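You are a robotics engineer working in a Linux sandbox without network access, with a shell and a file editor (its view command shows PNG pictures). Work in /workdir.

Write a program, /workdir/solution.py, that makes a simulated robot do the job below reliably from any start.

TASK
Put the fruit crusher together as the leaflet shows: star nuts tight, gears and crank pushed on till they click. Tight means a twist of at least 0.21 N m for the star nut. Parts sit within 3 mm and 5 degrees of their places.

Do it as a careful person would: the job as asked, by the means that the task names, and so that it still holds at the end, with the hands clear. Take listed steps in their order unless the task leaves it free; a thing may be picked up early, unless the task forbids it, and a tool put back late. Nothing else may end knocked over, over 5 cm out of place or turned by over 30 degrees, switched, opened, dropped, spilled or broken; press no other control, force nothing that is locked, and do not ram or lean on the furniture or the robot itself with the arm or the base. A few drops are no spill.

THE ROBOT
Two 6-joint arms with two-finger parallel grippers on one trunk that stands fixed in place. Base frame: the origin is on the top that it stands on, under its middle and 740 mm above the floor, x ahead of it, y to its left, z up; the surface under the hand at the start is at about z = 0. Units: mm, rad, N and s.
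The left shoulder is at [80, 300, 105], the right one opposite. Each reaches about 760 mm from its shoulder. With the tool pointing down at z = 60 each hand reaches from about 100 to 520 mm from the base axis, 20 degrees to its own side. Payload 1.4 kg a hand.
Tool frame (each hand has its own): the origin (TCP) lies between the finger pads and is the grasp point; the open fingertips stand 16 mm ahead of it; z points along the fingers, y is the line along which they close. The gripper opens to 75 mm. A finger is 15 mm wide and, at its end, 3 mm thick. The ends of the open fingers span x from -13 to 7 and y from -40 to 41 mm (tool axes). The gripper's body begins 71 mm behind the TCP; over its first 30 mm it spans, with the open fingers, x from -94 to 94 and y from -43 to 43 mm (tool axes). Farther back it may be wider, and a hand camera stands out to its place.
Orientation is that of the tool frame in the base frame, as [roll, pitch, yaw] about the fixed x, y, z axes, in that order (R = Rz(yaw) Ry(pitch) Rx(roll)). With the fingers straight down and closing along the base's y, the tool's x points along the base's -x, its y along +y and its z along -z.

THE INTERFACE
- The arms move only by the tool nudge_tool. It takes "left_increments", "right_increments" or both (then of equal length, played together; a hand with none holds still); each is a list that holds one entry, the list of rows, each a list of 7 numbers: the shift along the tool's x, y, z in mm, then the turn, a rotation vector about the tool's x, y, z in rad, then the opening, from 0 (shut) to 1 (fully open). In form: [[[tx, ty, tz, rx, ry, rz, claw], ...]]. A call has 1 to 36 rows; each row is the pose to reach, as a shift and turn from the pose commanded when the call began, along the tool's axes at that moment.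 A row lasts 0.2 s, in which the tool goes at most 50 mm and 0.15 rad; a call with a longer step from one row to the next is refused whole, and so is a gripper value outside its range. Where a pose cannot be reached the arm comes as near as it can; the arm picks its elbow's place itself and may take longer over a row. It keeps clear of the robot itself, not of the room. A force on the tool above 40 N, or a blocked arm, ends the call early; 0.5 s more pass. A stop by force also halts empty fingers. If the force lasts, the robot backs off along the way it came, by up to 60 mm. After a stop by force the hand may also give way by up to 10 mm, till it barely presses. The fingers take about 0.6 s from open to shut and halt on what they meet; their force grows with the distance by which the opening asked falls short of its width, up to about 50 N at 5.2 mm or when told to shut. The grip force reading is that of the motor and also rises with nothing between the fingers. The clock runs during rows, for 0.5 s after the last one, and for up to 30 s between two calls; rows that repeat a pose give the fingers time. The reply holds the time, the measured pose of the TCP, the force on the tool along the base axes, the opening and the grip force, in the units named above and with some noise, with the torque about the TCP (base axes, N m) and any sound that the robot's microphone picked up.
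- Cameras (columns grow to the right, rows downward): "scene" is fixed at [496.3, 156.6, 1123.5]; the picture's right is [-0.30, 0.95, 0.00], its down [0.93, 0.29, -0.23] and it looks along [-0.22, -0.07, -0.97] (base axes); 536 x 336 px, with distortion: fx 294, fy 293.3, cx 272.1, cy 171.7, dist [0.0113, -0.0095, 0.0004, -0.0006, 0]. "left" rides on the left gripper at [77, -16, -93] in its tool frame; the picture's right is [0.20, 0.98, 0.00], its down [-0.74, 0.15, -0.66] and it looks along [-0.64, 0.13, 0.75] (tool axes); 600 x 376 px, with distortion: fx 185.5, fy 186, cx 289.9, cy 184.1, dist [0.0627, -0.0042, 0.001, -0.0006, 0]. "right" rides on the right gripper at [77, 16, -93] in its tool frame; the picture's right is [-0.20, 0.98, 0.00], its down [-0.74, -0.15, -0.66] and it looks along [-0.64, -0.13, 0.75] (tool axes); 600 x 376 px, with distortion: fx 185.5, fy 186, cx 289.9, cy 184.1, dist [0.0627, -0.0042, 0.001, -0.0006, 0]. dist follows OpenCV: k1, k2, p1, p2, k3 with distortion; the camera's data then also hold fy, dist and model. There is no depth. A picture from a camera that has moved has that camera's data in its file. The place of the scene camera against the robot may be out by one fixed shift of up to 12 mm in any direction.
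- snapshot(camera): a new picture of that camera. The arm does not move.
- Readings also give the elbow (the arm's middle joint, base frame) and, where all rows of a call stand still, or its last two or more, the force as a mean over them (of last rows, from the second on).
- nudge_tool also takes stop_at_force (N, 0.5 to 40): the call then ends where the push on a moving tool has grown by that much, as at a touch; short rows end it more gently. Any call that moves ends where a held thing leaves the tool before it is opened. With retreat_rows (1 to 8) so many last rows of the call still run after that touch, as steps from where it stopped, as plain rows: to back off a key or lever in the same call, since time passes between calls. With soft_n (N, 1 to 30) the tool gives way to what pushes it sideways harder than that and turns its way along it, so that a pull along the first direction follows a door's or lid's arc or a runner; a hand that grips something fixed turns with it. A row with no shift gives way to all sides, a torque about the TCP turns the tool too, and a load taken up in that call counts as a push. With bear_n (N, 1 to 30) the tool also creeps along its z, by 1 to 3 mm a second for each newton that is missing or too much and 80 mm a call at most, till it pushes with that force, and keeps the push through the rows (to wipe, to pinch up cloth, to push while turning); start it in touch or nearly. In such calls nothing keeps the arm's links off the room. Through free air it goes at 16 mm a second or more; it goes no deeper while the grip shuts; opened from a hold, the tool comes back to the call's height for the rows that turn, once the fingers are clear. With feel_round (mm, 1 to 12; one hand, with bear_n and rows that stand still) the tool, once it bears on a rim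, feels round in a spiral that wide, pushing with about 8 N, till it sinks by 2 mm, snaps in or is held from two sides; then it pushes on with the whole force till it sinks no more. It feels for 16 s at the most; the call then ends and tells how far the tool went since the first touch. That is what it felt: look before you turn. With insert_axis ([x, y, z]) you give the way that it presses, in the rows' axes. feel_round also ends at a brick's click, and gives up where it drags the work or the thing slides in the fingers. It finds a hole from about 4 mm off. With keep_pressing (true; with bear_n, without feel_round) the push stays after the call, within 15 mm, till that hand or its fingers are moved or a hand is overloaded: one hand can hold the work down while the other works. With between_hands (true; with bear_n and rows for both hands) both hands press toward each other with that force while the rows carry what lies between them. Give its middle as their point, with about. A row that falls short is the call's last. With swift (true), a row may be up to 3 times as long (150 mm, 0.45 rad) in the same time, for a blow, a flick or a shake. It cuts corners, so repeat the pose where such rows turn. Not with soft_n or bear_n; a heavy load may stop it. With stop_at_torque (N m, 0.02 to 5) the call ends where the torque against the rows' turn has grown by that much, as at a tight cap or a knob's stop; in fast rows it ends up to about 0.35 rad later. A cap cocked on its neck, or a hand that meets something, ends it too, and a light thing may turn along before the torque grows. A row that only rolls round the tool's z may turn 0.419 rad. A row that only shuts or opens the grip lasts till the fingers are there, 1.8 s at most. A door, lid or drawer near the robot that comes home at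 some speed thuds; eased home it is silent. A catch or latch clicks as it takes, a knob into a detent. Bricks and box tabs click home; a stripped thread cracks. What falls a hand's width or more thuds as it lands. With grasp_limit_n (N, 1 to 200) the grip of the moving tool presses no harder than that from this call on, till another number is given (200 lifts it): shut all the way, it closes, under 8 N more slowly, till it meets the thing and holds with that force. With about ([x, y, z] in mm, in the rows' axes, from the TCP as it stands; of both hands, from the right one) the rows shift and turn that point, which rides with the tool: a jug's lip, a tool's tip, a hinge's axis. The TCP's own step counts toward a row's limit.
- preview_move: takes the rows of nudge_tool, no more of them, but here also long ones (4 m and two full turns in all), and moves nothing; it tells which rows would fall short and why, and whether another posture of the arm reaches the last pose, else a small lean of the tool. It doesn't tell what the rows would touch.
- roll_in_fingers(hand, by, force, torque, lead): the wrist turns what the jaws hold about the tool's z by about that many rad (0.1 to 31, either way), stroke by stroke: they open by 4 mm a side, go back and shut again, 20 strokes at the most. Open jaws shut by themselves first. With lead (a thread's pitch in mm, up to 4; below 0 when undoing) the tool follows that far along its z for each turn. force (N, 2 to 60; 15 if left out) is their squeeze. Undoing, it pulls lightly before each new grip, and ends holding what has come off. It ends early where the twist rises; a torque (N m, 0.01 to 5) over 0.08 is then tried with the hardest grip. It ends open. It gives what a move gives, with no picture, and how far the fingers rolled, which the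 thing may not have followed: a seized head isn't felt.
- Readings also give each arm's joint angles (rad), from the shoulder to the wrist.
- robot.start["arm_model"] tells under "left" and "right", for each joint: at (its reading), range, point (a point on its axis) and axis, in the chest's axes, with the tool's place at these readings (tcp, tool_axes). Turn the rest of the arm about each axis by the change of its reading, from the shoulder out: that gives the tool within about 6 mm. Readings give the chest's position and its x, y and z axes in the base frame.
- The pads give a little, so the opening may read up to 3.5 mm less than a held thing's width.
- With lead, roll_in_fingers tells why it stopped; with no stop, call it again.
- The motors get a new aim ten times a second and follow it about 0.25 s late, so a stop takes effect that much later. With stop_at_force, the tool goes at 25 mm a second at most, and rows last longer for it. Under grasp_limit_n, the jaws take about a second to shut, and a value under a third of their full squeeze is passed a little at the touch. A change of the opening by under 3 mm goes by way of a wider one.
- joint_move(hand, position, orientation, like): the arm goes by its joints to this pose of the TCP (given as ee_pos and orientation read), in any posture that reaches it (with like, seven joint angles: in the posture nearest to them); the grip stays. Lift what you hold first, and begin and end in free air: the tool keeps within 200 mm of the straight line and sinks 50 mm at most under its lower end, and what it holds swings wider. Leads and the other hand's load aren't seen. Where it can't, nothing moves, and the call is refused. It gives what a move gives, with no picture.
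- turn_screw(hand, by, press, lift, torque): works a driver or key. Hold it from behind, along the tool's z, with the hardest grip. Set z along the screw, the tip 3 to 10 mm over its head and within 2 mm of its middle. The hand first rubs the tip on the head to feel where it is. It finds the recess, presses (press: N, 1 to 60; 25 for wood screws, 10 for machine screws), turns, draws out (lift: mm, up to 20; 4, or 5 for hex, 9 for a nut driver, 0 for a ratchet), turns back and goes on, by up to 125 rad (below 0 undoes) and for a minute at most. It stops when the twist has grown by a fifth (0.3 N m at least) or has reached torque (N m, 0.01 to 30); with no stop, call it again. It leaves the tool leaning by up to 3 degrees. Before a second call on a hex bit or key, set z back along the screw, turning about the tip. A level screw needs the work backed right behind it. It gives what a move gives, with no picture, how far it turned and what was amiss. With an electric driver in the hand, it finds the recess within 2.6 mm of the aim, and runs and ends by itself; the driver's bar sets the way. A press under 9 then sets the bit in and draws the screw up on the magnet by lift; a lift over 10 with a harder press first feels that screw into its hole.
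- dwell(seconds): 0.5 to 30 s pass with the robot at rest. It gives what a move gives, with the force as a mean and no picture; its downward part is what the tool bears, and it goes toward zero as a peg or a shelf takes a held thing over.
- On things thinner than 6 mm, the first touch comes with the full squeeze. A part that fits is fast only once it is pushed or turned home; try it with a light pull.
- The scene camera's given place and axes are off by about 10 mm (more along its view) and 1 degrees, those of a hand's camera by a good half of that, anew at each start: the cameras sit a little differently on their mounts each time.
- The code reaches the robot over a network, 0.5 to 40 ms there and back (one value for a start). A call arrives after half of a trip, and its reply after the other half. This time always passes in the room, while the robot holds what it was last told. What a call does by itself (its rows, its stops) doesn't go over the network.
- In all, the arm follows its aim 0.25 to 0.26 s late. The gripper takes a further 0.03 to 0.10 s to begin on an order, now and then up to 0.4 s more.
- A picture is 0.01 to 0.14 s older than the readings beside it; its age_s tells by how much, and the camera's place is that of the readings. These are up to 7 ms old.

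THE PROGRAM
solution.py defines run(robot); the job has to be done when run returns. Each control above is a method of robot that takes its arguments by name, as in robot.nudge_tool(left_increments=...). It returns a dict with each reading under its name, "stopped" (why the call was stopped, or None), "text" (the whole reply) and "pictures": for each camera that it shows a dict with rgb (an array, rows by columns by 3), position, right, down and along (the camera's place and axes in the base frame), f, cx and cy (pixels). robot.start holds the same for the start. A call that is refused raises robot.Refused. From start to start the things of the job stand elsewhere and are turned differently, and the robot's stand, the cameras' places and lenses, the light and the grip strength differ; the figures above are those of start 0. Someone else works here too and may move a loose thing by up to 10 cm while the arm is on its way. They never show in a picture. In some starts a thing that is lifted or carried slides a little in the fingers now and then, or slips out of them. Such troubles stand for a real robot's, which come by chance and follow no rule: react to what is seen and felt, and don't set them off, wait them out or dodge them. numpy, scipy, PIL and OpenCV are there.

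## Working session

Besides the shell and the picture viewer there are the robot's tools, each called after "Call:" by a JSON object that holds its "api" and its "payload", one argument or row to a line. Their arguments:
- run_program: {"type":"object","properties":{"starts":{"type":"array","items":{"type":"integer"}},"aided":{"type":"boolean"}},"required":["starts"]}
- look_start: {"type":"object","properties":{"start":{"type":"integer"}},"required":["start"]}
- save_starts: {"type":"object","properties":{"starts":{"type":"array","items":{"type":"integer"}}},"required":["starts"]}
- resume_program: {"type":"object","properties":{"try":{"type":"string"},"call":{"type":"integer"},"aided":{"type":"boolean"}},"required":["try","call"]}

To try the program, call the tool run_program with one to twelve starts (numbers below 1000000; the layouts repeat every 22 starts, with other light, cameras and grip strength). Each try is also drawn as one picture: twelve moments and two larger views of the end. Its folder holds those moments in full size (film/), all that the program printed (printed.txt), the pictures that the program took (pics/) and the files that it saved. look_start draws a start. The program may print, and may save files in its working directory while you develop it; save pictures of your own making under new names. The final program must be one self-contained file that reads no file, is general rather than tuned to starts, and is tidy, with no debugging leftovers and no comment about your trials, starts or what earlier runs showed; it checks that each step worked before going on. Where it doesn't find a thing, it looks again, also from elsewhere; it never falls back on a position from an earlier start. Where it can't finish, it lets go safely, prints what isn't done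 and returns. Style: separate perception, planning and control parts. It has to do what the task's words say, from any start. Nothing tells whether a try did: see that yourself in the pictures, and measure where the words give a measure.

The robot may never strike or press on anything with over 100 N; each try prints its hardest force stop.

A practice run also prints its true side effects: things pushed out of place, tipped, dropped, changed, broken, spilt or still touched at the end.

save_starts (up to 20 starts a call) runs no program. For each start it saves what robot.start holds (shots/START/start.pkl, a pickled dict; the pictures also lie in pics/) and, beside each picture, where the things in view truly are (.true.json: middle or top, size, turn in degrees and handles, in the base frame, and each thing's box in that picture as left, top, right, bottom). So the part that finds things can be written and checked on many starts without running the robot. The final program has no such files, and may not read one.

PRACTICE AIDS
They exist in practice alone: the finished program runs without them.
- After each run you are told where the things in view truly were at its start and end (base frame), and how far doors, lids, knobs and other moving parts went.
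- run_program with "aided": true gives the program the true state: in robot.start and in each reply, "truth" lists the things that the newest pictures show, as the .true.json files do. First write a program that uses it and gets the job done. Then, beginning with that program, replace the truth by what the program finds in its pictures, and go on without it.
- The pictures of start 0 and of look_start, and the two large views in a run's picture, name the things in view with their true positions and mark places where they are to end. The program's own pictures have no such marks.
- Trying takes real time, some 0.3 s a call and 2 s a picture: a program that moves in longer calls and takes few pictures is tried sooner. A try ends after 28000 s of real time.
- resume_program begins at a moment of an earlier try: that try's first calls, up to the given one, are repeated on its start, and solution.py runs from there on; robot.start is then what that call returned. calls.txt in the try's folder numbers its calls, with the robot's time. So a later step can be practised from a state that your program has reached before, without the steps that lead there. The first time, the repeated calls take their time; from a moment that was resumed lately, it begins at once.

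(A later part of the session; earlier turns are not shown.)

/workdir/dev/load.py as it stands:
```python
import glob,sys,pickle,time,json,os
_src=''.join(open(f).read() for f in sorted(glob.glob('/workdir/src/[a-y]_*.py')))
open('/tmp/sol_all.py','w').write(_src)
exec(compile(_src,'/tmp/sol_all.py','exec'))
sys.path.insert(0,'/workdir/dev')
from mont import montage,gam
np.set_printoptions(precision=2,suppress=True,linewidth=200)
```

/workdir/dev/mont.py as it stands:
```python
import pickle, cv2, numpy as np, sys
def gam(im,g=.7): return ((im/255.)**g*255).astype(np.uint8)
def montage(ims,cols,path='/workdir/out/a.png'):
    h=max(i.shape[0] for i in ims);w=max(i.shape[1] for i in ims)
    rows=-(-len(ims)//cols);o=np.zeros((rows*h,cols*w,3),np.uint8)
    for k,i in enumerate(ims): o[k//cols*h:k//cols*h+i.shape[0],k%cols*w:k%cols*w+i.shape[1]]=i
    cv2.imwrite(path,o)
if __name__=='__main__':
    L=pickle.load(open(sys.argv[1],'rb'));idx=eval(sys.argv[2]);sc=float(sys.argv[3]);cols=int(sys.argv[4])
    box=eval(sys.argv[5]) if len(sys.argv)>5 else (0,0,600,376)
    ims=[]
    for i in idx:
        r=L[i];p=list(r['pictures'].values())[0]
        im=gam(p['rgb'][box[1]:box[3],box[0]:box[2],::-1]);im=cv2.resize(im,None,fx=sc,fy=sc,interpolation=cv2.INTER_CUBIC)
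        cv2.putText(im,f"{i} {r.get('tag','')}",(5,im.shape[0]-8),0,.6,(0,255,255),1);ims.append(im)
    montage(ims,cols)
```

Call:
{"api": "run_program", "payload": {
  "starts": [0,3,5,6,11,12,14,18],
  "aided": true
}}

```text
start 0: the program ran to its end; ended at 292 s after 105 calls; force stops 0; side effects: none; picture: runs/018_start0/film.png
truly, at the start (base frame, mm): pulp dish middle [250.0, -140.0, 30.0], turned 90.0 degrees; bearing middle [347.0, -113.0, 29.0], turned -69.0 degrees; bearing middle [429.0, -25.0, 29.0], turned 135.0 degrees; bearing middle [450.0, -72.0, 29.0], turned -53.0 degrees; bearing middle [434.0, 63.0, 29.0], turned 134.0 degrees; long-shafted roller middle [214.0, 209.0, 32.0], turned 0.0 degrees; short-shafted roller middle [299.0, 199.0, 32.0], turned 0.0 degrees; hopper middle [249.0, -334.0, 46.0], turned -36.0 degrees; white gear middle [502.0, 171.0, 19.0], turned -136.0 degrees; black gear middle [336.0, 445.0, 22.0], turned -80.0 degrees; crank middle [459.0, 420.0, 38.0], turned -35.0 degrees; star nut middle [211.0, 461.0, 12.0], turned 122.0 degrees; star nut middle [437.0, 123.0, 24.0], turned 35.0 degrees; crusher board middle [330.0, 20.0, 13.0], turned 90.0 degrees; crusher frame middle [290.0, 10.0, 70.0], turned 90.0 degrees; pink straining cloth middle [399.0, 729.0, 13.0], its own corners [[316.0, 848.0, 1.0], [301.0, 629.0, 2.0], [470.0, 603.0, 2.0], [475.0, 837.0, 1.0]], 37% lying open
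truly, at the end (base frame, mm): pulp dish middle [250.0, -140.0, 30.0], turned 90.0 degrees; bearing middle [347.0, -113.0, 29.0], turned -69.0 degrees; bearing middle [429.0, -25.0, 29.0], turned 135.0 degrees; bearing middle [450.0, -72.0, 29.0], turned -53.0 degrees; bearing middle [434.0, 63.0, 29.0], turned 134.0 degrees; long-shafted roller middle [214.0, 209.0, 32.0], turned 0.0 degrees; short-shafted roller middle [299.0, 199.0, 32.0], turned 0.0 degrees; hopper middle [249.0, -334.0, 46.0], turned -36.0 degrees; white gear middle [502.0, 171.0, 19.0], turned -136.0 degrees; black gear middle [336.0, 445.0, 22.0], turned -80.0 degrees; crank middle [459.0, 420.0, 38.0], turned -35.0 degrees; star nut middle [211.0, 461.0, 12.0], turned 122.0 degrees; star nut middle [437.0, 123.0, 24.0], turned 35.0 degrees; pink straining cloth middle [399.0, 729.0, 13.0], its own corners [[316.0, 848.0, 1.0], [301.0, 629.0, 2.0], [470.0, 603.0, 2.0], [475.0, 837.0, 1.0]], 37% lying open
clock 292 cpu 77 {'calls': 105, 'pics': 47}

start 3: the program ran to its end; ended at 433 s after 164 calls; force stops 0; side effects: none; picture: runs/018_start3/film.png
truly, at the start (base frame, mm): pulp dish middle [250.0, -90.0, 30.0], turned 90.0 degrees; bearing middle [478.0, -103.0, 29.0], turned -9.0 degrees; bearing middle [481.0, -314.0, 29.0], turned -135.0 degrees; bearing middle [147.0, -28.0, 9.0], turned -105.0 degrees; bearing middle [471.0, 183.0, 29.0], turned 90.0 degrees; long-shafted roller middle [214.0, 259.0, 32.0], turned 0.0 degrees; short-shafted roller middle [299.0, 250.0, 32.0], turned 0.0 degrees; hopper middle [304.0, -298.0, 46.0], turned 174.0 degrees; white gear middle [460.0, 84.0, 22.0], turned -61.0 degrees; black gear middle [399.0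, 320.0, 22.0], turned 33.0 degrees; crank middle [407.0, 172.0, 38.0], turned -18.0 degrees; star nut middle [371.0, 451.0, 24.0], turned -32.0 degrees; star nut middle [216.0, 576.0, 12.0], turned 108.0 degrees; crusher board middle [330.0, 70.0, 13.0], turned 90.0 degrees; crusher frame middle [290.0, 60.0, 70.0], turned 90.0 degrees
truly, at the end (base frame, mm): pulp dish middle [250.0, -90.0, 30.0], turned 90.0 degrees; bearing middle [478.0, -103.0, 29.0], turned -9.0 degrees; bearing middle [481.0, -314.0, 29.0], turned -135.0 degrees; bearing middle [147.0, -28.0, 9.0], turned -105.0 degrees; bearing middle [471.0, 183.0, 29.0], turned 90.0 degrees; long-shafted roller middle [214.0, 259.0, 32.0], turned 0.0 degrees; short-shafted roller middle [299.0, 250.0, 32.0], turned 0.0 degrees; hopper middle [304.0, -298.0, 46.0], turned 174.0 degrees; white gear middle [460.0, 84.0, 22.0], turned -61.0 degrees; black gear middle [399.0, 320.0, 22.0], turned 33.0 degrees; crank middle [407.0, 172.0, 38.0], turned -18.0 degrees; star nut middle [371.0, 451.0, 24.0], turned -32.0 degrees; star nut middle [216.0, 576.0, 12.0], turned 108.0 degrees; crusher frame middle [290.0, 60.0, 70.0], turned 90.0 degrees; crusher board middle [330.0, 70.0, 13.0], turned 90.0 degrees
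clock 433 cpu 105 {'calls': 164, 'pics': 69}

start 5: the program ran to its end; ended at 468 s after 171 calls; force stops 0; side effects: none; picture: runs/018_start5/film.png
truly, at the start (base frame, mm): pulp dish middle [250.0, -140.0, 30.0], turned 90.0 degrees; bearing middle [458.0, -20.0, 29.0], turned -25.0 degrees; bearing middle [491.0, -373.0, 29.0], turned -24.0 degrees; bearing middle [483.0, -163.0, 29.0], turned -105.0 degrees; bearing middle [410.0, -163.0, 29.0], turned -175.0 degrees; long-shafted roller middle [214.0, 209.0, 32.0], turned 0.0 degrees; short-shafted roller middle [299.0, 199.0, 32.0], turned 0.0 degrees; hopper middle [301.0, -384.0, 46.0], turned -11.0 degrees; white gear middle [502.0, 149.0, 20.0], turned -66.0 degrees; black gear middle [515.0, 317.0, 16.0], turned 102.0 degrees; crank middle [364.0, 204.0, 38.0], turned 73.0 degrees; star nut middle [474.0, 259.0, 24.0], turned 80.0 degrees; star nut middle [228.0, 422.0, 24.0], turned 73.0 degrees; crusher board middle [330.0, 20.0, 13.0], turned 90.0 degrees; crusher frame middle [290.0, 10.0, 70.0], turned 90.0 degrees; pink straining cloth middle [399.0, 729.0, 13.0], its own corners [[316.0, 848.0, 1.0], [301.0, 629.0, 2.0], [470.0, 603.0, 2.0], [475.0, 837.0, 1.0]], 37% lying open
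truly, at the end (base frame, mm): pulp dish middle [250.0, -140.0, 30.0], turned 90.0 degrees; bearing middle [458.0, -20.0, 29.0], turned -25.0 degrees; bearing middle [491.0, -373.0, 29.0], turned -24.0 degrees; bearing middle [483.0, -163.0, 29.0], turned -105.0 degrees; bearing middle [410.0, -163.0, 29.0], turned -175.0 degrees; long-shafted roller middle [214.0, 209.0, 32.0], turned 0.0 degrees; short-shafted roller middle [299.0, 199.0, 32.0], turned 0.0 degrees; hopper middle [301.0, -384.0, 46.0], turned -11.0 degrees; white gear middle [502.0, 149.0, 20.0], turned -66.0 degrees; black gear middle [515.0, 317.0, 16.0], turned 102.0 degrees; crank middle [364.0, 204.0, 38.0], turned 73.0 degrees; star nut middle [474.0, 259.0, 24.0], turned 80.0 degrees; crusher frame middle [290.0, 10.0, 70.0], turned 90.0 degrees; crusher board middle [330.0, 20.0, 13.0], turned 90.0 degrees
clock 468 cpu 75 {'calls': 171, 'pics': 70}

start 6: the program ran to its end; ended at 455 s after 164 calls; force stops 0; side effects: none; picture: runs/018_start6/film.png
truly, at the start (base frame, mm): pulp dish middle [250.0, -40.0, 30.0], turned 90.0 degrees; bearing middle [460.0, -165.0, 29.0], turned -142.0 degrees; bearing middle [349.0, 4.0, 29.0], turned 62.0 degrees; bearing middle [524.0, -46.0, 9.0], turned 134.0 degrees; bearing middle [468.0, -243.0, 29.0], turned 32.0 degrees; long-shafted roller middle [214.0, 309.0, 32.0], turned 0.0 degrees; short-shafted roller middle [299.0, 300.0, 32.0], turned 0.0 degrees; hopper middle [309.0, -216.0, 46.0], turned 2.0 degrees; white gear middle [376.0, 310.0, 22.0], turned 115.0 degrees; crank middle [446.0, 304.0, 38.0], turned -83.0 degrees; star nut middle [466.0, 522.0, 24.0], turned -78.0 degrees; star nut middle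 [353.0, 572.0, 15.0], turned 21.0 degrees; crusher board middle [330.0, 120.0, 13.0], turned 90.0 degrees; crusher frame middle [290.0, 110.0, 70.0], turned 90.0 degrees
truly, at the end (base frame, mm): pulp dish middle [250.0, -40.0, 30.0], turned 90.0 degrees; bearing middle [460.0, -165.0, 29.0], turned -142.0 degrees; bearing middle [349.0, 4.0, 29.0], turned 62.0 degrees; bearing middle [524.0, -46.0, 9.0], turned 134.0 degrees; bearing middle [468.0, -243.0, 29.0], turned 32.0 degrees; long-shafted roller middle [214.0, 309.0, 32.0], turned 0.0 degrees; short-shafted roller middle [299.0, 300.0, 32.0], turned 0.0 degrees; hopper middle [309.0, -216.0, 46.0], turned 2.0 degrees; white gear middle [376.0, 310.0, 22.0], turned 115.0 degrees; black gear middle [143.0, 432.0, 16.0], turned -36.0 degrees; crank middle [446.0, 304.0, 38.0], turned -83.0 degrees; star nut middle [466.0, 522.0, 24.0], turned -78.0 degrees; star nut middle [353.0, 572.0, 15.0], turned 21.0 degrees; crusher frame middle [290.0, 110.0, 70.0], turned 90.0 degrees; crusher board middle [330.0, 120.0, 13.0], turned 90.0 degrees
clock 454 cpu 111 {'calls': 164, 'pics': 70}

start 11: the program ran to its end; ended at 488 s after 167 calls; force stops 0; side effects: none; picture: runs/018_start11/film.png
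truly, at the start (base frame, mm): pulp dish middle [250.0, -40.0, 30.0], turned 90.0 degrees; bearing middle [413.0, -198.0, 29.0], turned 90.0 degrees; bearing middle [528.0, 32.0, 13.0], turned 86.0 degrees; bearing middle [346.0, -25.0, 29.0], turned -139.0 degrees; bearing middle [463.0, -251.0, 29.0], turned 32.0 degrees; long-shafted roller middle [214.0, 309.0, 32.0], turned 0.0 degrees; short-shafted roller middle [299.0, 300.0, 32.0], turned 0.0 degrees; hopper middle [294.0, -256.0, 46.0], turned -179.0 degrees; white gear middle [501.0, 232.0, 20.0], turned 155.0 degrees; black gear middle [138.0, 462.0, 10.0], turned 69.0 degrees; crank middle [419.0, 392.0, 38.0], turned -178.0 degrees; star nut middle [512.0, 355.0, 12.0], turned 157.0 degrees; star nut middle [200.0, 549.0, 24.0], turned -157.0 degrees; crusher board middle [330.0, 120.0, 13.0], turned 90.0 degrees; crusher frame middle [290.0, 110.0, 70.0], turned 90.0 degrees
truly, at the end (base frame, mm): pulp dish middle [250.0, -40.0, 30.0], turned 90.0 degrees; bearing middle [413.0, -198.0, 29.0], turned 90.0 degrees; bearing middle [528.0, 32.0, 13.0], turned 86.0 degrees; bearing middle [346.0, -25.0, 29.0], turned -139.0 degrees; bearing middle [463.0, -251.0, 29.0], turned 32.0 degrees; long-shafted roller middle [214.0, 309.0, 32.0], turned 0.0 degrees; short-shafted roller middle [299.0, 300.0, 32.0], turned 0.0 degrees; hopper middle [294.0, -256.0, 46.0], turned -179.0 degrees; white gear middle [501.0, 232.0, 20.0], turned 155.0 degrees; crank middle [419.0, 392.0, 38.0], turned -178.0 degrees; star nut middle [512.0, 355.0, 12.0], turned 157.0 degrees; crusher frame middle [290.0, 110.0, 70.0], turned 90.0 degrees; crusher board middle [330.0, 120.0, 13.0], turned 90.0 degrees
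clock 488 cpu 127 {'calls': 167, 'pics': 70}

start 12: the program ran to its end; ended at 370 s after 159 calls; force stops 0; side effects: none; picture: runs/018_start12/film.png
truly, at the start (base frame, mm): pulp dish middle [250.0, -140.0, 30.0], turned 90.0 degrees; bearing middle [485.0, -236.0, 29.0], turned -3.0 degrees; bearing middle [494.0, -93.0, 29.0], turned -154.0 degrees; bearing middle [484.0, -308.0, 29.0], turned 105.0 degrees; bearing middle [135.0, 35.0, 17.0], turned 61.0 degrees; long-shafted roller middle [214.0, 209.0, 32.0], turned 0.0 degrees; short-shafted roller middle [299.0, 200.0, 32.0], turned 0.0 degrees; hopper middle [258.0, -324.0, 46.0], turned 103.0 degrees; white gear middle [461.0, 14.0, 22.0], turned -137.0 degrees; black gear middle [472.0, 281.0, 22.0], turned 71.0 degrees; crank middle [450.0, 139.0, 38.0], turned -53.0 degrees; star nut middle [229.0, 430.0, 24.0], turned -179.0 degrees; star nut middle [132.0, 170.0, 12.0], turned -108.0 degrees; crusher board middle [330.0, 20.0, 13.0], turned 90.0 degrees; crusher frame middle [290.0, 10.0, 70.0], turned 90.0 degrees; pink straining cloth middle [399.0, 729.0, 13.0], its own corners [[316.0, 848.0, 1.0], [301.0, 629.0, 2.0], [470.0, 603.0, 2.0], [475.0, 837.0, 1.0]], 37% lying open
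truly, at the end (base frame, mm): pulp dish middle [338.0, -163.0, 30.0], turned 90.0 degrees; bearing middle [485.0, -236.0, 29.0], turned -3.0 degrees; bearing middle [494.0, -93.0, 29.0], turned -154.0 degrees; bearing middle [484.0, -308.0, 29.0], turned 105.0 degrees; bearing middle [135.0, 35.0, 17.0], turned 61.0 degrees; long-shafted roller middle [214.0, 209.0, 32.0], turned 0.0 degrees; short-shafted roller middle [299.0, 199.0, 32.0], turned 0.0 degrees; hopper middle [258.0, -324.0, 46.0], turned 103.0 degrees; white gear middle [461.0, 14.0, 22.0], turned -137.0 degrees; black gear middle [472.0, 281.0, 22.0], turned 71.0 degrees; crank middle [450.0, 139.0, 38.0], turned -53.0 degrees; star nut middle [229.0, 430.0, 24.0], turned -179.0 degrees; star nut middle [132.0, 170.0, 12.0], turned -108.0 degrees; crusher frame middle [290.0, 10.0, 70.0], turned 90.0 degrees; crusher board middle [330.0, 20.0, 13.0], turned 90.0 degrees; fruit crusher leaflet middle [-184.0, 22.0, 233.0], turned 92.0 degrees
clock 370 cpu 88 {'calls': 159, 'pics': 69}

start 14: the program ran to its end; ended at 346 s after 131 calls; force stops 0; side effects: none; picture: runs/018_start14/film.png
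truly, at the start (base frame, mm): pulp dish middle [250.0, -40.0, 30.0], turned 90.0 degrees; bearing middle [511.0, -18.0, 17.0], turned 92.0 degrees; bearing middle [382.0, -27.0, 29.0], turned 52.0 degrees; bearing middle [142.0, 7.0, 9.0], turned -130.0 degrees; bearing middle [488.0, -277.0, 29.0], turned -54.0 degrees; long-shafted roller middle [214.0, 309.0, 32.0], turned 0.0 degrees; short-shafted roller middle [299.0, 300.0, 32.0], turned 0.0 degrees; hopper middle [348.0, -281.0, 46.0], turned -172.0 degrees; white gear middle [369.0, 435.0, 22.0], turned 1.0 degrees; black gear middle [484.0, 157.0, 22.0], turned -24.0 degrees; crank middle [121.0, 478.0, 11.0], turned -112.0 degrees; star nut middle [360.0, 315.0, 24.0], turned -129.0 degrees; star nut middle [438.0, 392.0, 24.0], turned -104.0 degrees; crusher board middle [330.0, 120.0, 13.0], turned 90.0 degrees; crusher frame middle [290.0, 110.0, 70.0], turned 90.0 degrees
truly, at the end (base frame, mm): pulp dish middle [250.0, -40.0, 30.0], turned 90.0 degrees; bearing middle [511.0, -18.0, 17.0], turned 92.0 degrees; bearing middle [382.0, -27.0, 29.0], turned 52.0 degrees; bearing middle [142.0, 7.0, 9.0], turned -130.0 degrees; bearing middle [488.0, -277.0, 29.0], turned -54.0 degrees; long-shafted roller middle [214.0, 309.0, 32.0], turned 0.0 degrees; short-shafted roller middle [299.0, 300.0, 32.0], turned 0.0 degrees; hopper middle [348.0, -281.0, 46.0], turned -172.0 degrees; white gear middle [369.0, 435.0, 22.0], turned 1.0 degrees; black gear middle [484.0, 157.0, 22.0], turned -24.0 degrees; crank middle [121.0, 478.0, 11.0], turned -112.0 degrees; star nut middle [360.0, 315.0, 24.0], turned -129.0 degrees; star nut middle [438.0, 392.0, 24.0], turned -104.0 degrees; crusher frame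 middle [290.0, 110.0, 70.0], turned 90.0 degrees; crusher board middle [330.0, 120.0, 13.0], turned 90.0 degrees
clock 346 cpu 66 {'calls': 131, 'pics': 57}

start 18: the program ran to its end; ended at 478 s after 176 calls; force stops 0; side effects: none; picture: runs/018_start18/film.png
truly, at the start (base frame, mm): pulp dish middle [250.0, -40.0, 30.0], turned 90.0 degrees; bearing middle [520.0, -111.0, 17.0], turned 96.0 degrees; bearing middle [513.0, -57.0, 17.0], turned -102.0 degrees; bearing middle [479.0, -138.0, 29.0], turned 36.0 degrees; bearing middle [418.0, -151.0, 29.0], turned -137.0 degrees; long-shafted roller middle [214.0, 309.0, 32.0], turned 0.0 degrees; short-shafted roller middle [299.0, 300.0, 32.0], turned 0.0 degrees; hopper middle [262.0, -238.0, 46.0], turned -45.0 degrees; white gear middle [445.0, 196.0, 22.0], turned -168.0 degrees; black gear middle [462.0, 51.0, 22.0], turned -23.0 degrees; crank middle [479.0, 357.0, 38.0], turned 110.0 degrees; star nut middle [507.0, 514.0, 14.0], turned 24.0 degrees; star nut middle [98.0, 441.0, 12.0], turned 49.0 degrees; crusher board middle [330.0, 120.0, 13.0], turned 90.0 degrees; crusher frame middle [290.0, 110.0, 70.0], turned 90.0 degrees
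truly, at the end (base frame, mm): pulp dish middle [250.0, -40.0, 30.0], turned 90.0 degrees; bearing middle [520.0, -111.0, 17.0], turned 96.0 degrees; bearing middle [513.0, -57.0, 17.0], turned -102.0 degrees; bearing middle [479.0, -138.0, 29.0], turned 36.0 degrees; bearing middle [418.0, -151.0, 29.0], turned -137.0 degrees; long-shafted roller middle [214.0, 309.0, 32.0], turned 0.0 degrees; short-shafted roller middle [299.0, 300.0, 32.0], turned 0.0 degrees; hopper middle [262.0, -238.0, 46.0], turned -45.0 degrees; white gear middle [445.0, 196.0, 22.0], turned -168.0 degrees; black gear middle [462.0, 51.0, 22.0], turned -23.0 degrees; crank middle [479.0, 357.0, 38.0], turned 110.0 degrees; star nut middle [507.0, 514.0, 14.0], turned 24.0 degrees; star nut middle [98.0, 441.0, 12.0], turned 49.0 degrees; crusher frame middle [290.0, 110.0, 70.0], turned 90.0 degrees; crusher board middle [330.0, 120.0, 13.0], turned 90.0 degrees
clock 478 cpu 83 {'calls': 176, 'pics': 69}
```

```bash
cd /workdir/runs; for s in 0 3 5 6 11 12 14 18; do echo "== $s"; grep -E "SURVEY|SETBACK" 018_start$s/log.txt | sed -e 's/array//g; s/  */ /g' | awk '{$1="";$2="";print}' | cut -c1-130; done
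```

```text
== 0
  board True True [329.3 23.1 6. ] [0. 0. 1.] [ 0.4 1.7 -7. ]
  frame True True [288.9 11.4 70.8] [-0. 0. 1.] [0. 0. 0.8]
  pulp dish True True [ 248.2 -139.3 30. ] [ 0. -0. 1.] (([-0.7, -0.7, -0. ]), 1, 0)
  bearing True True [428. -22.2 29.1] [0. 0. 1.] (([0.1, 1.4, 0.1]), 1, 0)
  bearing True True [433.8 64.1 28.8] [-0. 0. 1.] (([ 0.9, -0.3, -0.2]), 0, 0)
  bearing True True [ 344.4 -111.9 29.1] [-0. 0. 1.] (([-1.5, -0.3, 0.1]), 1, 0)
  bearing True True [448.8 -71.5 28.8] [-0. -0. 1.] (([-0.1, -0.9, -0.2]), 0, 0)
  white roller True True [213.5 173. 31.6] [ 0. 1. -0.] (([ 0.6, -37.4, -0.4]), 179, 90)
  black roller True True [297.9 205.3 31.8] [0. 1. 0.] (([-0. , 4.9, -0.2]), 1, 90)
  hopper True True [ 246.9 -334.1 46.6] [0. 0. 1.] (([-1. , -1.5, 0.6]), 1, 0)
  star nut True True [211. 464.2 9.4] [ 0. -0. 1.] (([ 1.1, 1.8, -2.6]), 5, 3)
  star nut True True [437.2 124. 22.9] [-0. 0. 1.] (([ 1.3, -0.4, -1.1]), 4, 0)
  white gear True True [502.4 172.1 18.9] [-0.5 -0.1 0.9] (([ 1.5, -0.4, -0.1]), 6, 31)
  black gear True True [335.3 447.4 22.8] [ 0. -0. 1.] (([0.4, 1. , 0.8]), 3, 0)
  crank True True [459.4 420.4 37.3] [-0.3 0. 1. ] (([ 1.5, -1. , -0.7]), 3, 14)
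== 3
  board True True [329.2 66.7 6. ] [0. 0. 1.] [ 0.6 1.2 -7. ]
  frame True True [288.6 55.5 69.9] [-0. 0. 1.] [ 0. 0. -0.1]
  pulp dish True True [ 228.7 -115.3 31.8] [ 0. -0. 1.] (([-19.9, -20.7, 1.8]), 90, 0)
  bearing True True [143. -29.2 6.9] [-1. -0. -0.] (([-2.6, 3.3, -2.1]), 7, 90)
  bearing True True [ 472.3 -323.2 24.8] [0. 0. 1.] (([-7.3, -4.7, -4.2]), 1, 0)
  bearing True True [ 474.2 -112.4 28.8] [0. 0. 1.] (([-2.3, -4.9, -0.2]), 1, 0)
  bearing True True [472. 175.6 27.4] [0. 0. 1.] (([ 2.4, -2.9, -1.6]), 2, 0)
  white roller True True [296.4 -75. 32.2] [0. 1. 0.] (([ 83.9, -329.5, 0.2]), 1, 90)
  black roller True False [300.2 247. 30.3] [ 0. 1. -0.] (([ 2.6, 1.5, -1.7]), 0, 90)
  hopper True True [ 296.1 -305. 45.2] [0. 0. 1.] (([-6.5, -2.5, -0.8]), 2, 0)
  star nut True False [376.2 448.1 23.4] [-0. -0. 1.] (([ 6.6, 1.6, -0.6]), 4, 0)
  star nut True True [170.2 62. 25. ] [0. 0.9 0.5] (([-199.4, -384.5, 1. ]), 63, 0)
  white gear True True [458.7 78.4 22. ] [0. 0. 1.] (([ 0.1, -1.1, -0. ]), 7, 0)
  black gear True True [401.5 315.3 22.4] [0. 0. 1.] (([ 3.9, -0.2, 0.4]), 5, 0)
  crank True True [405.8 168.1 37.7] [-0.2 0. 1. ] (([ 0.2, 0.6, -0.3]), 2, 14)
== 5
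  board True True [335.7 20. 6. ] [-0. 0. 1.] [ 0.1 1. -7. ]
  frame True True [295.5 9. 70.7] [-0. 0. 1.] [0. 0. 0.7]
  pulp dish True False [ 257.9 -142.1 30. ] [0. 0. 1.] (([ 2.3, -1.1, -0. ]), 1, 0)
  bearing True True [463.5 -19.5 28.9] [0. 0. 1.] (([-0. , 1.5, -0.1]), 1, 0)
  bearing False False [ 420.2 -162.3 28.9] [-0. -0. 1.] (([ 4.7, 1.7, -0.1]), 2, 0)
  bearing True True [ 491.8 -162. 28.1] [ 0. -0. 1.] (([ 3.3, 2. , -0.9]), 1, 0)
  bearing True False [ 418.1 -162.8 29. ] [ 0. -0. 1.] (([ 2.5, 1.2, -0. ]), 4, 0)
  white roller True True [216.4 207.2 32. ] [-0. 1. 0.] (([-3.1, -0.8, -0. ]), 1, 90)
  black roller True True [303.2 180.8 31.6] [ 0. 1. -0.] (([ -1.3, -17.1, -0.4]), 178, 90)
  hopper True False [ 311.7 -386.2 47.3] [ 0. -0. 1.] (([ 5.2, -1.1, 1.3]), 0, 0)
  star nut True True [227.7 421.7 23.1] [ 0. -0. 1.] (([-5.8, 0.7, -0.9]), 5, 0)
  star nut True False [164.1 28.5 25.3] [ 0. 0.9 -0.5] (([-315.4, -229.5, 1.3]), 117, 0)
  white gear True True [506.2 153.5 20.4] [-0.5 -0.1 0.9] (([-1.3, 5.6, 0.4]), 5, 32)
  black gear True True [516. 320.7 16.9] [-0.3 -0. 0.9] (([-4.6, 4.7, 0.9]), 3, 18)
  crank True True [366.2 204.7 37.9] [-0.2 0. 1. ] (([-3.3, 1.7, -0.1]), 1, 14)
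== 6
  board True True [323.7 121.1 6. ] [-0. -0. 1.] [ 0. 1. -7.]
  frame True True [283.6 110.1 70.2] [-0. 0. 1.] [0. 0. 0.2]
  pulp dish True False [243.8 -40.6 29.6] [-0. -0. 1.] (([ 0.2, -0.7, -0.4]), 0, 0)
  bearing True False [508.2 -45.5 15.5] [-1. 0.1 -0.2] (([-9.4, 0.4, 6.5]), 111, 90)
  bearing True True [342.4 3.3 28.8] [-0. 0. 1.] (([-0.2, -0.9, -0.2]), 0, 0)
  bearing True False [ 457.2 -167.3 22.9] [-0. 0. 1.] (([ 3.6, -2.4, -6.1]), 1, 0)
  bearing True False [ 470.1 -243.1 23.4] [-0. 1. 0.] (([ 8.5, -0.2, -5.6]), 92, 0)
  white roller True True [208.1 312.1 32.1] [-0. 1. 0.] (([0.5, 3. , 0.1]), 1, 90)
  black roller True True [293. 300.6 31.5] [-0. 1. -0.] (([ 0.4, 0.5, -0.5]), 1, 90)
  hopper True False [ 301.4 -218.2 46. ] [-0. 0. 1.] (([-1.2, -2.4, -0. ]), 1, 0)
  star nut True True [348.2 573. 14.6] [-0.1 1. -0.1] (([ 1.5, 0.8, -0.4]), 153, 94)
  star nut True True [461.9 522.7 21.8] [-0. -0. 1.] (([ 2.3, 0.6, -2.2]), 4, 0)
  white gear True True [370.1 310.7 22.2] [-0. 0. 1.] (([0.4, 0.5, 0.2]), 2, 0)
  black gear True True [137.5 432.8 18.6] [0.3 0.1 1. ]
  crank True True [438.2 304.5 38.4] [-0.2 0. 1. ] (([-1.4, 0.3, 0.4]), 2, 14)
== 11
  board True True [333.9 129.5 6. ] [0. 0. 1.] [ 0.4 1.6 -7. ]
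  frame True True [293.5 117.9 71. ] [0. 0. 1.] [0. 0. 1.]
  pulp dish True False [235.6 -51.9 29.6] [-0. 0. 1.] (([-17.8, -19.8, -0.4]), 89, 0)
  bearing True True [351.1 -16.8 29. ] [0. 0. 1.] (([ 1.6, 0.3, -0. ]), 0, 0)
  bearing True False [ 473.8 -243.4 27.1] [-0. 0. 1.] (([ 7.4, -0.3, -1.9]), 1, 0)
  bearing True False [ 445.5 -188.6 25.1] [-0. 1. 0.] (([29. , 1.5, -3.9]), 90, 0)
  bearing True True [533.7 42.2 13. ] [ 0. 1. -0.] (([2.2, 2.3, 0. ]), 1, 90)
  white roller True True [ 338.9 -325.4 19.2] [ 0. 1. -0.] (([ 121.5, -642.3, -12.8]), 178, 90)
  black roller True True [301.1 289.7 31.6] [ 0. 1. -0.] (([ -1.4, -18.2, -0.4]), 179, 90)
  hopper False False [ 300.5 -249.4 46.4] [0. 0. 1.] (([ 3. , -1.3, 0.4]), 1, 0)
  star nut True False [196.6 558.2 21.8] [-0.1 0. 1. ] (([-6.9, 1.3, -2.2]), 9, 0)
  star nut True True [513.9 367.5 11.3] [ 0. -0. 1.] (([-1.6, 4.6, -0.7]), 5, 0)
  white gear True True [505.1 243.2 20.6] [-0.5 -0.1 0.8] (([0.6, 3.3, 0.6]), 1, 33)
  black gear True False [138.5 468.6 13. ] [0. 0. 1.] (([-3. , -1.3, 3. ]), 1, 0)
  crank True True [420.9 402.2 37.7] [-0.2 0. 1. ] (([-1.6, 2.3, -0.3]), 1, 14)
== 12
  board True True [336.6 16.9 6. ] [-0. 0. 1.] [ 1. 1.1 -7. ]
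  frame True True [295.6 5.8 70.2] [-0. 0. 1.] [0. 0. 0.2]
  pulp dish True True [ 342.5 -169.4 30. ] [0. 0. 1.] (([ 86.9, -25.2, -0. ]), 1, 0)
  bearing True True [140.4 31.4 16.9] [ 0. -0. 1.] (([-0.2, 0.6, -0.1]), 0, 0)
  bearing True True [ 489.8 -242.2 27.5] [-0. -0. 1.] (([-0.8, -2. , -1.5]), 1, 0)
  bearing True True [500.5 -98.7 28.1] [-0. 0. 1.] (([ 0.9, -1.5, -0.9]), 1, 0)
  bearing True True [ 488.5 -314.9 27.5] [-0. 0. 1.] (([-1.1, -2.7, -1.5]), 0, 0)
  white roller True True [220.2 205.2 31.8] [0. 1. 0.] (([ 0.6, 0.4, -0.2]), 0, 90)
  black roller True True [305.4 198. 31.5] [0. 1. 0.] (([ 0.8, 2.2, -0.5]), 1, 90)
  hopper True True [ 261.1 -329.7 46.4] [0. 0. 1.] (([-2.6, -1.5, 0.4]), 1, 0)
  star nut True True [163.5 13.4 25.7] [-0. 1. 0.2] (([ 25.8, -152.4, 13.7]), 77, 0)
  star nut True True [137.5 167.5 8.7] [0. 0. 1.] (([-0.2, 1.7, -3.3]), 5, 0)
  white gear True True [467.3 8.5 22. ] [0. 0. 1.] (([ 0.6, -1.3, -0. ]), 7, 0)
  black gear True False [226.6 428.9 13.3] [ 0.1 0.2 -1. ] (([-251. , 152.1, -8.7]), 168, 0)
  crank True True [456.5 136. 37.8] [-0.2 0. 1. ] (([ 0.9, 1.2, -0.2]), 2, 14)
== 14
  board True True [320.1 119.3 6. ] [-0. 0. 1.] [-0.1 1.8 -7. ]
  frame True True [280.1 107.5 71.2] [-0. 0. 1.] [0. 0. 1.2]
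  pulp dish True True [240.1 -42.8 29.8] [-0. 0. 1.] (([-0.1, -0.4, -0.2]), 0, 0)
  bearing True True [131.7 3.7 8.8] [-1. -0. 0.] (([-0.5, -0.9, -0.2]), 0, 90)
  bearing True True [502. -19.9 16.2] [0. 0. 1.] (([ 0.9, 0.6, -0.8]), 0, 0)
  bearing True True [372.5 -29.7 28.9] [ 0. -0. 1.] (([ 0.4, -0.2, -0.1]), 1, 0)
  bearing True True [ 479. -279.5 26.5] [-0. 0. 1.] (([ 0.9, 0. , -2.5]), 1, 0)
  white roller True True [203.7 309.2 31.8] [-0. 1. 0.] (([-0.4, 2.7, -0.2]), 1, 90)
  black roller True True [290.2 299.5 30.7] [-0. 1. -0.] (([ 1. , 1.9, -1.3]), 1, 90)
  hopper True True [ 337.8 -284.1 46.1] [-0. 0. 1.] (([-0.4, -0.7, 0.1]), 0, 0)
  star nut True True [350. 314.1 23.3] [-0. -0. 1.] (([-0.2, 1.5, -0.7]), 4, 0)
  star nut True True [428.3 391.9 23.4] [ 0. -0. 1.] (([ 0.1, 2.4, -0.6]), 4, 0)
  white gear True True [357.9 433.9 22.7] [-0. -0. 1.] (([-1.2, 1.3, 0.7]), 7, 0)
  black gear True True [473.5 155.2 23.9] [-0. -0. 1.] (([-0.7, 0.7, 1.9]), 3, 0)
  crank True True [112.4 477.1 10.7] [-0. 1. 0.] (([ 1.2, 1.6, -0.3]), 3, 88)
== 18
  board True True [328. 116.4 6. ] [-0. 0. 1.] [ 0.4 0.9 -7. ]
  frame True True [287.6 105.5 70.5] [-0. 0. 1.] [0. 0. 0.5]
  pulp dish True False [246.8 -44.6 29.7] [0. 0. 1.] (([-0.8, -0.1, -0.3]), 0, 0)
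  bearing True False [508.9 -63.3 16.3] [ 0. -0.1 1. ] (([-1.7, -1.8, -0.7]), 5, 0)
  bearing True False [ 414.2 -155.3 29. ] [0. 0. 1.] (([-1.4, 0.2, -0. ]), 0, 0)
  bearing True False [502.1 -59.8 25.6] [-0.1 1. -0.2] (([-8.5, 1.7, 8.6]), 100, 0)
  bearing True False [ 478.2 -143.4 25.1] [-0. 0. 1.] (([ 1.6, -0.9, -3.9]), 2, 0)
  white roller True False [213.2 305.3 31.7] [-0. 1. 0.] (([ 1.6, 0.8, -0.3]), 0, 90)
  black roller True False [298.1 274.8 31.6] [-0. 1. 0.] (([ 1.5, -20.6, -0.4]), 179, 90)
  hopper True False [ 257.5 -241.2 46.4] [-0. 0. 1.] (([-2.1, 1.3, 0.4]), 1, 0)
  star nut True False [440.8 51.7 23.5] [0. 0. 1.] (([ -63.8, -457.8, 9.5]), 74, 69)
  star nut True False [467.6 44.3 14.7] [0.4 0.7 0.5] (([ -37. , -465.2, 0.7]), 127, 69)
  white gear True False [443.9 191.1 22. ] [0. 0. 1.] (([ 1.3, -0.4, 0. ]), 4, 0)
  black gear False False [ 0. 0. 10.] [0. 0. 1.] (([-459.6, -46.5, -12. ]), 7, 0)
  crank True False [477.1 348.9 38.6] [-0.2 -0. 1. ] (([ 0.5, -3.6, 0.6]), 3, 14)
```

```bash
cd /workdir/runs; grep -vE "SURVEY|frame e|board e" 018_start18/log.txt | sed -e 's/array//g; s/  */ /g' | cut -c1-130 | head -150
```

```text
 13.9 p4 FOUND white_gear e0.76 t0.07 sh1.00 [442.8 191.2 22.6] up [0. 0. 1.]
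 13.9 p4 FOUND star_nut e0.52 t0.38 sh0.75 [440.5 51.7 23.2] up [0. 0. 1.]
 13.9 p4 scanned from [235.5 217.6 236.2] unknown 11 cpu7
 19.3 p5 scanned from [187.9 154.6 236.8] unknown 11 cpu7
 23.1 p6 FOUND star_nut e0.66 t0.39 sh0.58 [466.8 43.2 15.1] up [0.4 0.8 0.5]
 23.1 p6 scanned from [313.5 193.9 259.2] unknown 10 cpu8
 34.2 p8 nofind pulp_dish e0.47 t0.37 sh0.64 [268. -64.9 27.3] up [-0. 0. 1.]
 34.2 p8 scanned from [238. -15.1 225.4] unknown 10 cpu13
 40.9 p9 FOUND pulp_dish e0.77 t0.48 sh0.87 [249.6 -45.7 29.2] up [ 0. -0. 1.]
 40.9 p9 scanned from [177.3 72.2 247.5] unknown 9 cpu16
 47.0 p10 nofind black_roller e0.34 t0.02 sh0.64 [275. -15.4 28.9] up [0. 1. 0.]
 47.0 p10 nofind white_roller e0.36 t0.05 sh0.94 [521.5 -26.3 25.2] up [-0.2 1. 0.1]
 47.0 p10 FOUND bearing e0.56 t0.66 sh1.00 [511.1 -63.5 16.4] up [ 0. -0. 1.]
 47.0 p10 scanned from [334.9 64.3 276.6] unknown 8 cpu25
 62.7 p11 FOUND black_roller e0.72 t0.43 sh0.63 [297.7 273.6 29.1] up [0. 1. 0.]
 62.7 p11 scanned from [239.8 450.9 209.9] unknown 7 cpu28
 72.4 p12 FOUND hopper e0.73 t0.60 sh0.80 [ 258.9 -242.4 46.4] up [-0. 0. 1.]
 72.4 p12 nofind black_gear e0.27 t0.07 sh1.00 [ 295.6 -382.4 8.9] up [ 0. -0. -1.]
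 72.4 p12 FOUND bearing e0.85 t0.66 sh0.70 [ 415.5 -156.4 28.2] up [0. 0. 1.]
 72.4 p12 scanned from [ 363.7 -209.2 220.6] unknown 5 cpu31
 82.1 p13 nofind white_roller e0.31 t0.06 sh0.82 [151.9 268.7 23.1] up [-0. 1. -0.]
 82.1 p13 nofind white_roller e0.46 t0.41 sh0.66 [214.5 276.5 31.6] up [-0. 1. 0.]
 82.1 p13 scanned from [269.2 146.9 242.1] unknown 5 cpu34
 93.6 p14 scanned from [379.6 188.2 196.3] unknown 5 cpu34
 104.1 p15 nofind white_roller e0.35 t-0.00 sh0.85 [ 485.4 -301. 22.2] up [ 0.1 1. -0. ]
 104.1 p15 nofind white_roller e0.34 t0.42 sh0.74 [ 332.4 -201.6 30.1] up [0. 1. 0.]
 104.1 p15 nofind white_roller e0.27 t-0.00 sh0.60 [ 129.8 -277.8 17.4] up [0. 1. 0.]
 104.1 p15 nofind white_roller e0.20 t-0.00 sh0.75 [ 265.1 -403.8 17.8] up [0. 1. 0.]
 104.1 p15 nofind bearing e0.37 t0.38 sh0.57 [ 472.9 -151.1 33.1] up [ 0.1 -0.3 -0.9]
 104.1 p15 scanned from [ 282.7 -206.6 223.9] unknown 5 cpu40
 116.4 p16 scanned from [238.2 165.6 212.8] unknown 5 cpu40
 119.7 p17 FOUND bearing e0.57 t0.58 sh1.00 [503.4 -60. 26. ] up [-0.1 1. -0.2]
 119.7 p17 scanned from [272.2 59.9 239. ] unknown 4 cpu41
 124.0 p18 FOUND white_roller e0.70 t0.47 sh1.00 [215.5 305.6 31.7] up [0. 1. 0.]
 124.0 p18 scanned from [206.8 146. 220.6] unknown 3 cpu43
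 132.6 p19 nofind black_gear e0.09 t-0.00 sh0.68 [ 99.1 -350.4 9.7] up [-0. 0. 1.]
 132.6 p19 scanned from [ 252.5 -250.3 232.1] unknown 3 cpu44
 141.2 p20 FOUND crank e0.67 t0.78 sh0.82 [479.3 349. 38.9] up [-0.2 -0. 1. ]
 141.2 p20 scanned from [328.8 181.7 236.8] unknown 2 cpu45
 145.2 p21 nofind black_gear e0.25 t0.04 sh1.00 [103.2 423.9 13.2] up [ 0. -0. 1.]
 145.2 p21 nofind bearing e0.32 t0.27 sh1.00 [101.4 445. 9.1] up [-1. 0. 0.]
 145.2 p21 scanned from [264.5 340.1 227.4] unknown 2 cpu47
 150.2 p22 scanned from [218.5 70.3 230. ] unknown 2 cpu47
 157.4 p23 nofind black_gear e0.22 t0.03 sh1.00 [ 266. -235.3 22.1] up [ 0. -0. -1.]
 157.4 p23 nofind black_gear e0.26 t0.09 sh0.86 [ 228. -205. 21.6] up [-0. -0. -1.]
 157.4 p23 nofind black_gear e0.17 t0.04 sh0.57 [ 198.9 -318.6 12.7] up [ 0. -0.3 -1. ]
 157.4 p23 scanned from [ 191.4 -158.4 215.2] unknown 2 cpu48
 165.6 p24 scanned from [244.4 139.5 244.6] unknown 2 cpu49
 170.5 p25 scanned from [427.6 60.4 223. ] unknown 2 cpu49
 174.7 p26 nofind black_gear e0.19 t0.01 sh0.71 [ 98.2 293.3 10.3] up [ 0. -0. 1.]
 174.7 p26 scanned from [266.3 147.1 251.6] unknown 2 cpu50
 182.1 p27 nofind black_gear e0.22 t0.09 sh0.86 [ 302.3 -268.6 23. ] up [ 0. 0. -1.]
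 182.1 p27 scanned from [ 356.7 -307.5 226.3] unknown 2 cpu51
 190.1 p28 scanned from [247.3 32.8 242.1] unknown 2 cpu51
 196.5 p29 nofind black_gear e0.18 t0.01 sh0.85 [152. 442.1 17.9] up [ 0.3 -0.1 -0.9]
 196.5 p29 scanned from [191.3 468.7 220.5] unknown 2 cpu52
 202.0 p30 nofind black_gear e0.26 t0.04 sh1.00 [ 84.8 285.8 11.4] up [ 0. 0. -1.]
 202.0 p30 scanned from [231.8 156.8 258.3] unknown 2 cpu52
 206.3 p31 nofind black_gear e0.41 t0.29 sh1.00 [513.4 515.3 10.4] up [ 0.2 -0. 1. ]
 206.3 p31 nofind bearing e0.46 t0.21 sh1.00 [509.2 513.8 9.4] up [-1. 0. 0.]
 206.3 p31 scanned from [506.5 373.5 212.1] unknown 2 cpu54
 211.3 p32 scanned from [285.2 159.7 226.5] unknown 2 cpu54
 218.3 p33 nofind black_gear e0.35 t-0.00 sh0.81 [ 320. -170.4 22.3] up [-0. 0. -1.]
 218.3 p33 nofind black_gear e0.28 t0.06 sh1.00 [ 261.4 -243.4 22.5] up [ 0. -0. 1.]
 218.3 p33 nofind black_gear e0.26 t-0.01 sh0.91 [ 104.6 -296.1 8.8] up [-0. -0. 1.]
 218.3 p33 nofind black_gear e0.33 t0.08 sh1.00 [ 514.4 -112.8 9.1] up [ 0.1 0. -1. ]
 218.3 p33 FOUND bearing e0.74 t0.83 sh1.00 [ 479.5 -144.1 24.7] up [-0. 0. 1.]
 218.3 p33 scanned from [ 260.2 -122.3 223.8] unknown 1 cpu56
 228.7 p34 scanned from [193.2 77.2 224.1] unknown 1 cpu56
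 234.5 p35 nofind black_gear e0.24 t0.04 sh0.58 [175.6 152. 10.4] up [-0.1 -0. 1. ]
 234.5 p35 scanned from [198.2 269.9 218.9] unknown 1 cpu58
 241.3 p36 scanned from [319.1 47. 243.1] unknown 1 cpu58
 249.0 p37 scanned from [ 171.2 -335.5 208.5] unknown 1 cpu59
 254.4 p38 nofind black_gear e0.19 t0.02 sh0.88 [268.6 -80.5 21.7] up [-0. -0. -1.]
 254.4 p38 scanned from [ 336.6 -119.2 226.2] unknown 1 cpu60
 264.6 p39 scanned from [414.2 181.4 223.2] unknown 1 cpu61
 272.6 p40 scanned from [ 211.9 -276.6 218.7] unknown 1 cpu62
 279.5 p41 nofind black_gear e0.37 t0.06 sh1.00 [104.9 433.2 14.3] up [0. 0. 1.]
 279.5 p41 scanned from [304.9 319.7 224.2] unknown 1 cpu63
 285.7 p42 scanned from [207.3 118.4 246.9] unknown 1 cpu63
 292.8 p43 nofind black_gear e0.39 t0.07 sh0.79 [ 521.5 -113.7 11.3] up [-0. 0. 1.]
 292.8 p43 scanned from [ 310.9 -150.1 219.6] unknown 1 cpu64
 296.0 p44 nofind black_gear e0.38 t0.05 sh0.57 [245.3 -88.4 23. ] up [-0. 0. 1.]
 296.0 p44 nofind black_gear e0.20 t-0.01 sh1.00 [ 286.1 -249.9 21.9] up [-0. 0. -1.]
 296.0 p44 scanned from [ 123.6 -215.8 218.1] unknown 1 cpu65
 302.8 p45 scanned from [381.9 427.7 198.3] unknown 1 cpu65
 310.0 p46 nofind black_gear e0.30 t0.08 sh0.75 [291.2 -7.7 23.6] up [-0. -0. -1.]
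 310.0 p46 scanned from [277.1 66.9 229.5] unknown 1 cpu66
 317.0 p47 scanned from [365.4 153.7 185.3] unknown 1 cpu67
 322.4 p48 nofind black_gear e0.31 t0.04 sh0.88 [174.4 -58.8 21.3] up [ 0. -0. -1.]
 322.4 p48 scanned from [116.8 -6.8 216.8] unknown 1 cpu68
 326.5 p49 scanned from [386.2 49. 220.9] unknown 1 cpu68
 331.7 p50 scanned from [173.6 257.3 221.6] unknown 1 cpu69
 339.0 p51 nofind black_gear e0.21 t0.08 sh1.00 [ 289. -451. 10.2] up [ 0. -0. 1.]
 339.0 p51 scanned from [ 364.9 -252. 221.7] unknown 1 cpu69
 348.7 p52 nofind black_gear e0.32 t0.22 sh0.96 [501.9 504.7 21.3] up [-0.4 0. 0.9]
 348.7 p52 scanned from [442.6 362.8 218.3] unknown 1 cpu71
 352.7 p53 scanned from [374.6 177.9 224.8] unknown 1 cpu71
 360.3 p54 nofind black_gear e0.24 t0.05 sh0.72 [ 293.7 -244.8 22.9] up [-0. 0. 1.]
 360.3 p54 scanned from [ 253.9 -171.7 214.6] unknown 1 cpu72
 366.8 p55 scanned from [160.6 411.7 207.8] unknown 1 cpu73
 375.2 p56 nofind black_gear e0.24 t0.15 sh1.00 [ 85.6 -319.6 13.4] up [-0. 0. -1.]
 375.2 p56 scanned from [ 308.3 -355.9 217.2] unknown 1 cpu74
 383.4 p57 nofind black_gear e0.30 t0.03 sh0.79 [178.2 301.8 12.9] up [ 0.3 0. -0.9]
 383.4 p57 nofind black_gear e0.09 t0.04 sh0.56 [103.6 230.5 10.4] up [ 0. -0. -1.]
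 383.4 p57 scanned from [155.2 201.5 222.6] unknown 1 cpu75
 391.8 p58 nofind black_gear e0.11 t0.03 sh0.85 [ 267.8 -250.5 22.2] up [-0. 0. -1.]
 391.8 p58 nofind black_gear e0.21 t0.02 sh0.90 [233.1 -98.2 23.3] up [-0. 0. -1.]
 391.8 p58 nofind black_gear e0.33 t-0.02 sh0.56 [ 291.2 -148.6 22.4] up [-0. 0. -1.]
 391.8 p58 scanned from [ 205.6 -154.2 226.8] unknown 1 cpu76
 401.7 p59 scanned from [414.8 250.5 218.2] unknown 1 cpu76
 411.6 p60 nofind black_gear e0.35 t0.20 sh1.00 [ 423.5 -330. 13.2] up [-0. -0.3 -1. ]
 411.6 p60 scanned from [ 493.1 -211.1 204.5] unknown 1 cpu77
 421.1 p61 scanned from [372.2 310. 198.6] unknown 1 cpu78
 426.4 p62 nofind black_gear e0.39 t0.14 sh1.00 [ 93.5 438.5 9.8] up [-0. 0. 1.]
 426.4 p62 scanned from [133.2 453.3 207.8] unknown 1 cpu78
 431.1 p63 nofind black_gear e0.36 t0.14 sh0.77 [170.8 101.1 24.8] up [0.5 0. 0.9]
 431.1 p63 scanned from [173.9 140.8 245.8] unknown 1 cpu79
 441.1 p64 nofind black_gear e0.15 t-0.00 sh0.62 [528.1 -56.9 9.9] up [ 0. -0. -1.]
 441.1 p64 scanned from [430. -88.6 225.8] unknown 1 cpu80
 448.9 p65 scanned from [232.8 333.6 212.7] unknown 1 cpu81
 455.8 p66 nofind black_gear e0.29 t0.06 sh0.87 [ 222.9 -289. 21.5] up [-0. 0. -1.]
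 455.8 p66 nofind black_gear e0.22 t0.05 sh1.00 [ 75.1 -295.8 12.1] up [ 0. -0. -1.]
 455.8 p66 scanned from [ 194.2 -300.6 218.4] unknown 1 cpu82
 464.4 p67 nofind black_gear e0.38 t0.10 sh0.82 [167.7 127.1 6.2] up [ 0.7 -0.1 -0.7]
 464.4 p67 scanned from [333.6 55.8 257.6] unknown 1 cpu83
 471.7 p68 scanned from [ 384.7 -335.1 195.2] unknown 1 cpu83
 477.6 p69 nofind black_gear e0.16 t0.03 sh0.84 [106.5 319.9 10.5] up [-0. -0. -1.]
 477.6 p69 nofind black_gear e0.33 t0.13 sh1.00 [ 99.9 432.6 11.1] up [-0. -0. -1.]
 477.6 p69 scanned from [266.8 271.7 223.8] unknown 1 cpu84
 477.6 STATE s call 176
```

```bash
cd /workdir/dev; cat ov.py replay.py rp.py | cut -c1-250; ls ../runs/018_start18 ../runs/018_start18/pics | head -20
```

```text
# python dev/ov.py cols run:pattern ...   montage of overlays
import sys,glob,cv2
from mont import montage
fs=[]
for a in sys.argv[2:]:
    r,p=a.split(':')
    for q in p.split(','): fs+=sorted(glob.glob(f'/workdir/runs/{r}/ov/{q}*.jpg'))
print(len(fs));montage([cv2.imread(f) for f in fs[:24]],int(sys.argv[1]))
# replays a run's readings and pictures through the belief (frame only); yields (index, H, hand, picture, truth)
from rp import *
class Rb:
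    def __init__(s,st): s.start=st;s.next=None
    def snapshot(s,camera): return s.next
def pictures(run,until=1e9,fingers=True):
    R=replies(run);st=R[0][2];rb=Rb(st);H=Handler(rb);W=H.world;tr={t['name']:t for t in st['truth']};F=tr['crusher frame']['centre']
    W.board.put(None,shift(*tr['crusher board']['centre'][:2],12),spread((2,2,.01),(.01,.01,.2)));W.frame.put(None,shift(F[0],F[1],12),spread((.3,.3,.05),(.03,.03,.1)));done=set()
    for i,(n,kw,r) in enumerate(R[1:],1):
        if i>until: return
        if n!='snapshot':
            for h,a in H.arms.items():
                d=motor_angles(r,h)-h.motors;a.direction=np.where(np.abs(d)>.002,np.sign(d),a.direction)
            H.read(r);continue
        k,p=shot(r)
        if k=='scene': continue
        rb.next={'pictures':{k:p}};hand=W.hands[k=='right'];pic=H.eyes.picture(hand)
        if k not in done: done.add(k);H.eyes.find_own_fingers(hand,pic);continue
        s=H.eyes.sight(pic,W.frame)
        if s.score>GOOD_FIT and s.length>40: H.eyes.accept(pic,W.frame,FRAME.shape,s)
        yield i,H,hand,pic,r.get('truth')
def draw(pic,items,sc=1.):
    im=cv2.resize(gam(pic.image.clip(0,255)[:,:,::-1],.7),None,fx=sc,fy=sc,interpolation=cv2.INTER_CUBIC)
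    for shape,placed,text in items:
        c=Contour(pic,shape,inverse(pic.pose)@placed,pic.covers,600)
        for p in (c.pixels+.5)*sc: cv2.circle(im,(int(p[0]),int(p[1])),0,(255,255,0),-1)
        if text and len(c.pixels): cv2.putText(im,text,tuple(((c.pixels.min(0)-[0,3])*sc).astype(int).tolist()),0,.4,(0,255,255),1)
    return im
# replies of a run:  from rp import *;  R=replies('010_start8')
from load import *
def replies(run):
    f=open(f'/workdir/runs/{run}/replies.pkl','rb');R=[]
    while True:
        try: R.append(pickle.load(f))
        except EOFError: return R
def shot(r):
    k,p=list(r['pictures'].items())[0];p=dict(p)
    if p['rgb'].ndim<3: p['rgb']=cv2.imdecode(p['rgb'],1)
    return k,p
def show(R,a,b):
    for i in range(a,min(b,len(R))):
        n,kw,r=R[i]
        if n=='snapshot': print(i,'pic',kw['camera']);continue
        h=kw.get('hand') or [k for k in kw if 'incr' in k][0].split('_')[0]
        print(i,n[:5],h[0],len(kw.get(h+'_increments',[[]])[0]),r['clock'],np.array(r[h+'_ee_pos']),np.array(r[h+'_joint angles'])[[0,1,3,4,5,6]],'F',r[h+'_wrist_force'],r[h+'_ft_torque'],r[h+'_finger_gap'],r['stopped'] or '')
if __name__=='__main__': show(replies(sys.argv[1]),int(sys.argv[2]),int(sys.argv[3]))
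../runs/018_start18:
calls.txt
film
film.png
log.txt
ov
pics
printed.txt
replies.pkl
solution.py
state_s.pkl

../runs/018_start18/pics:
000_left.json
000_left.png
000_right.json
000_right.png
000_scene.json
000_scene.png
006_scene.json
```

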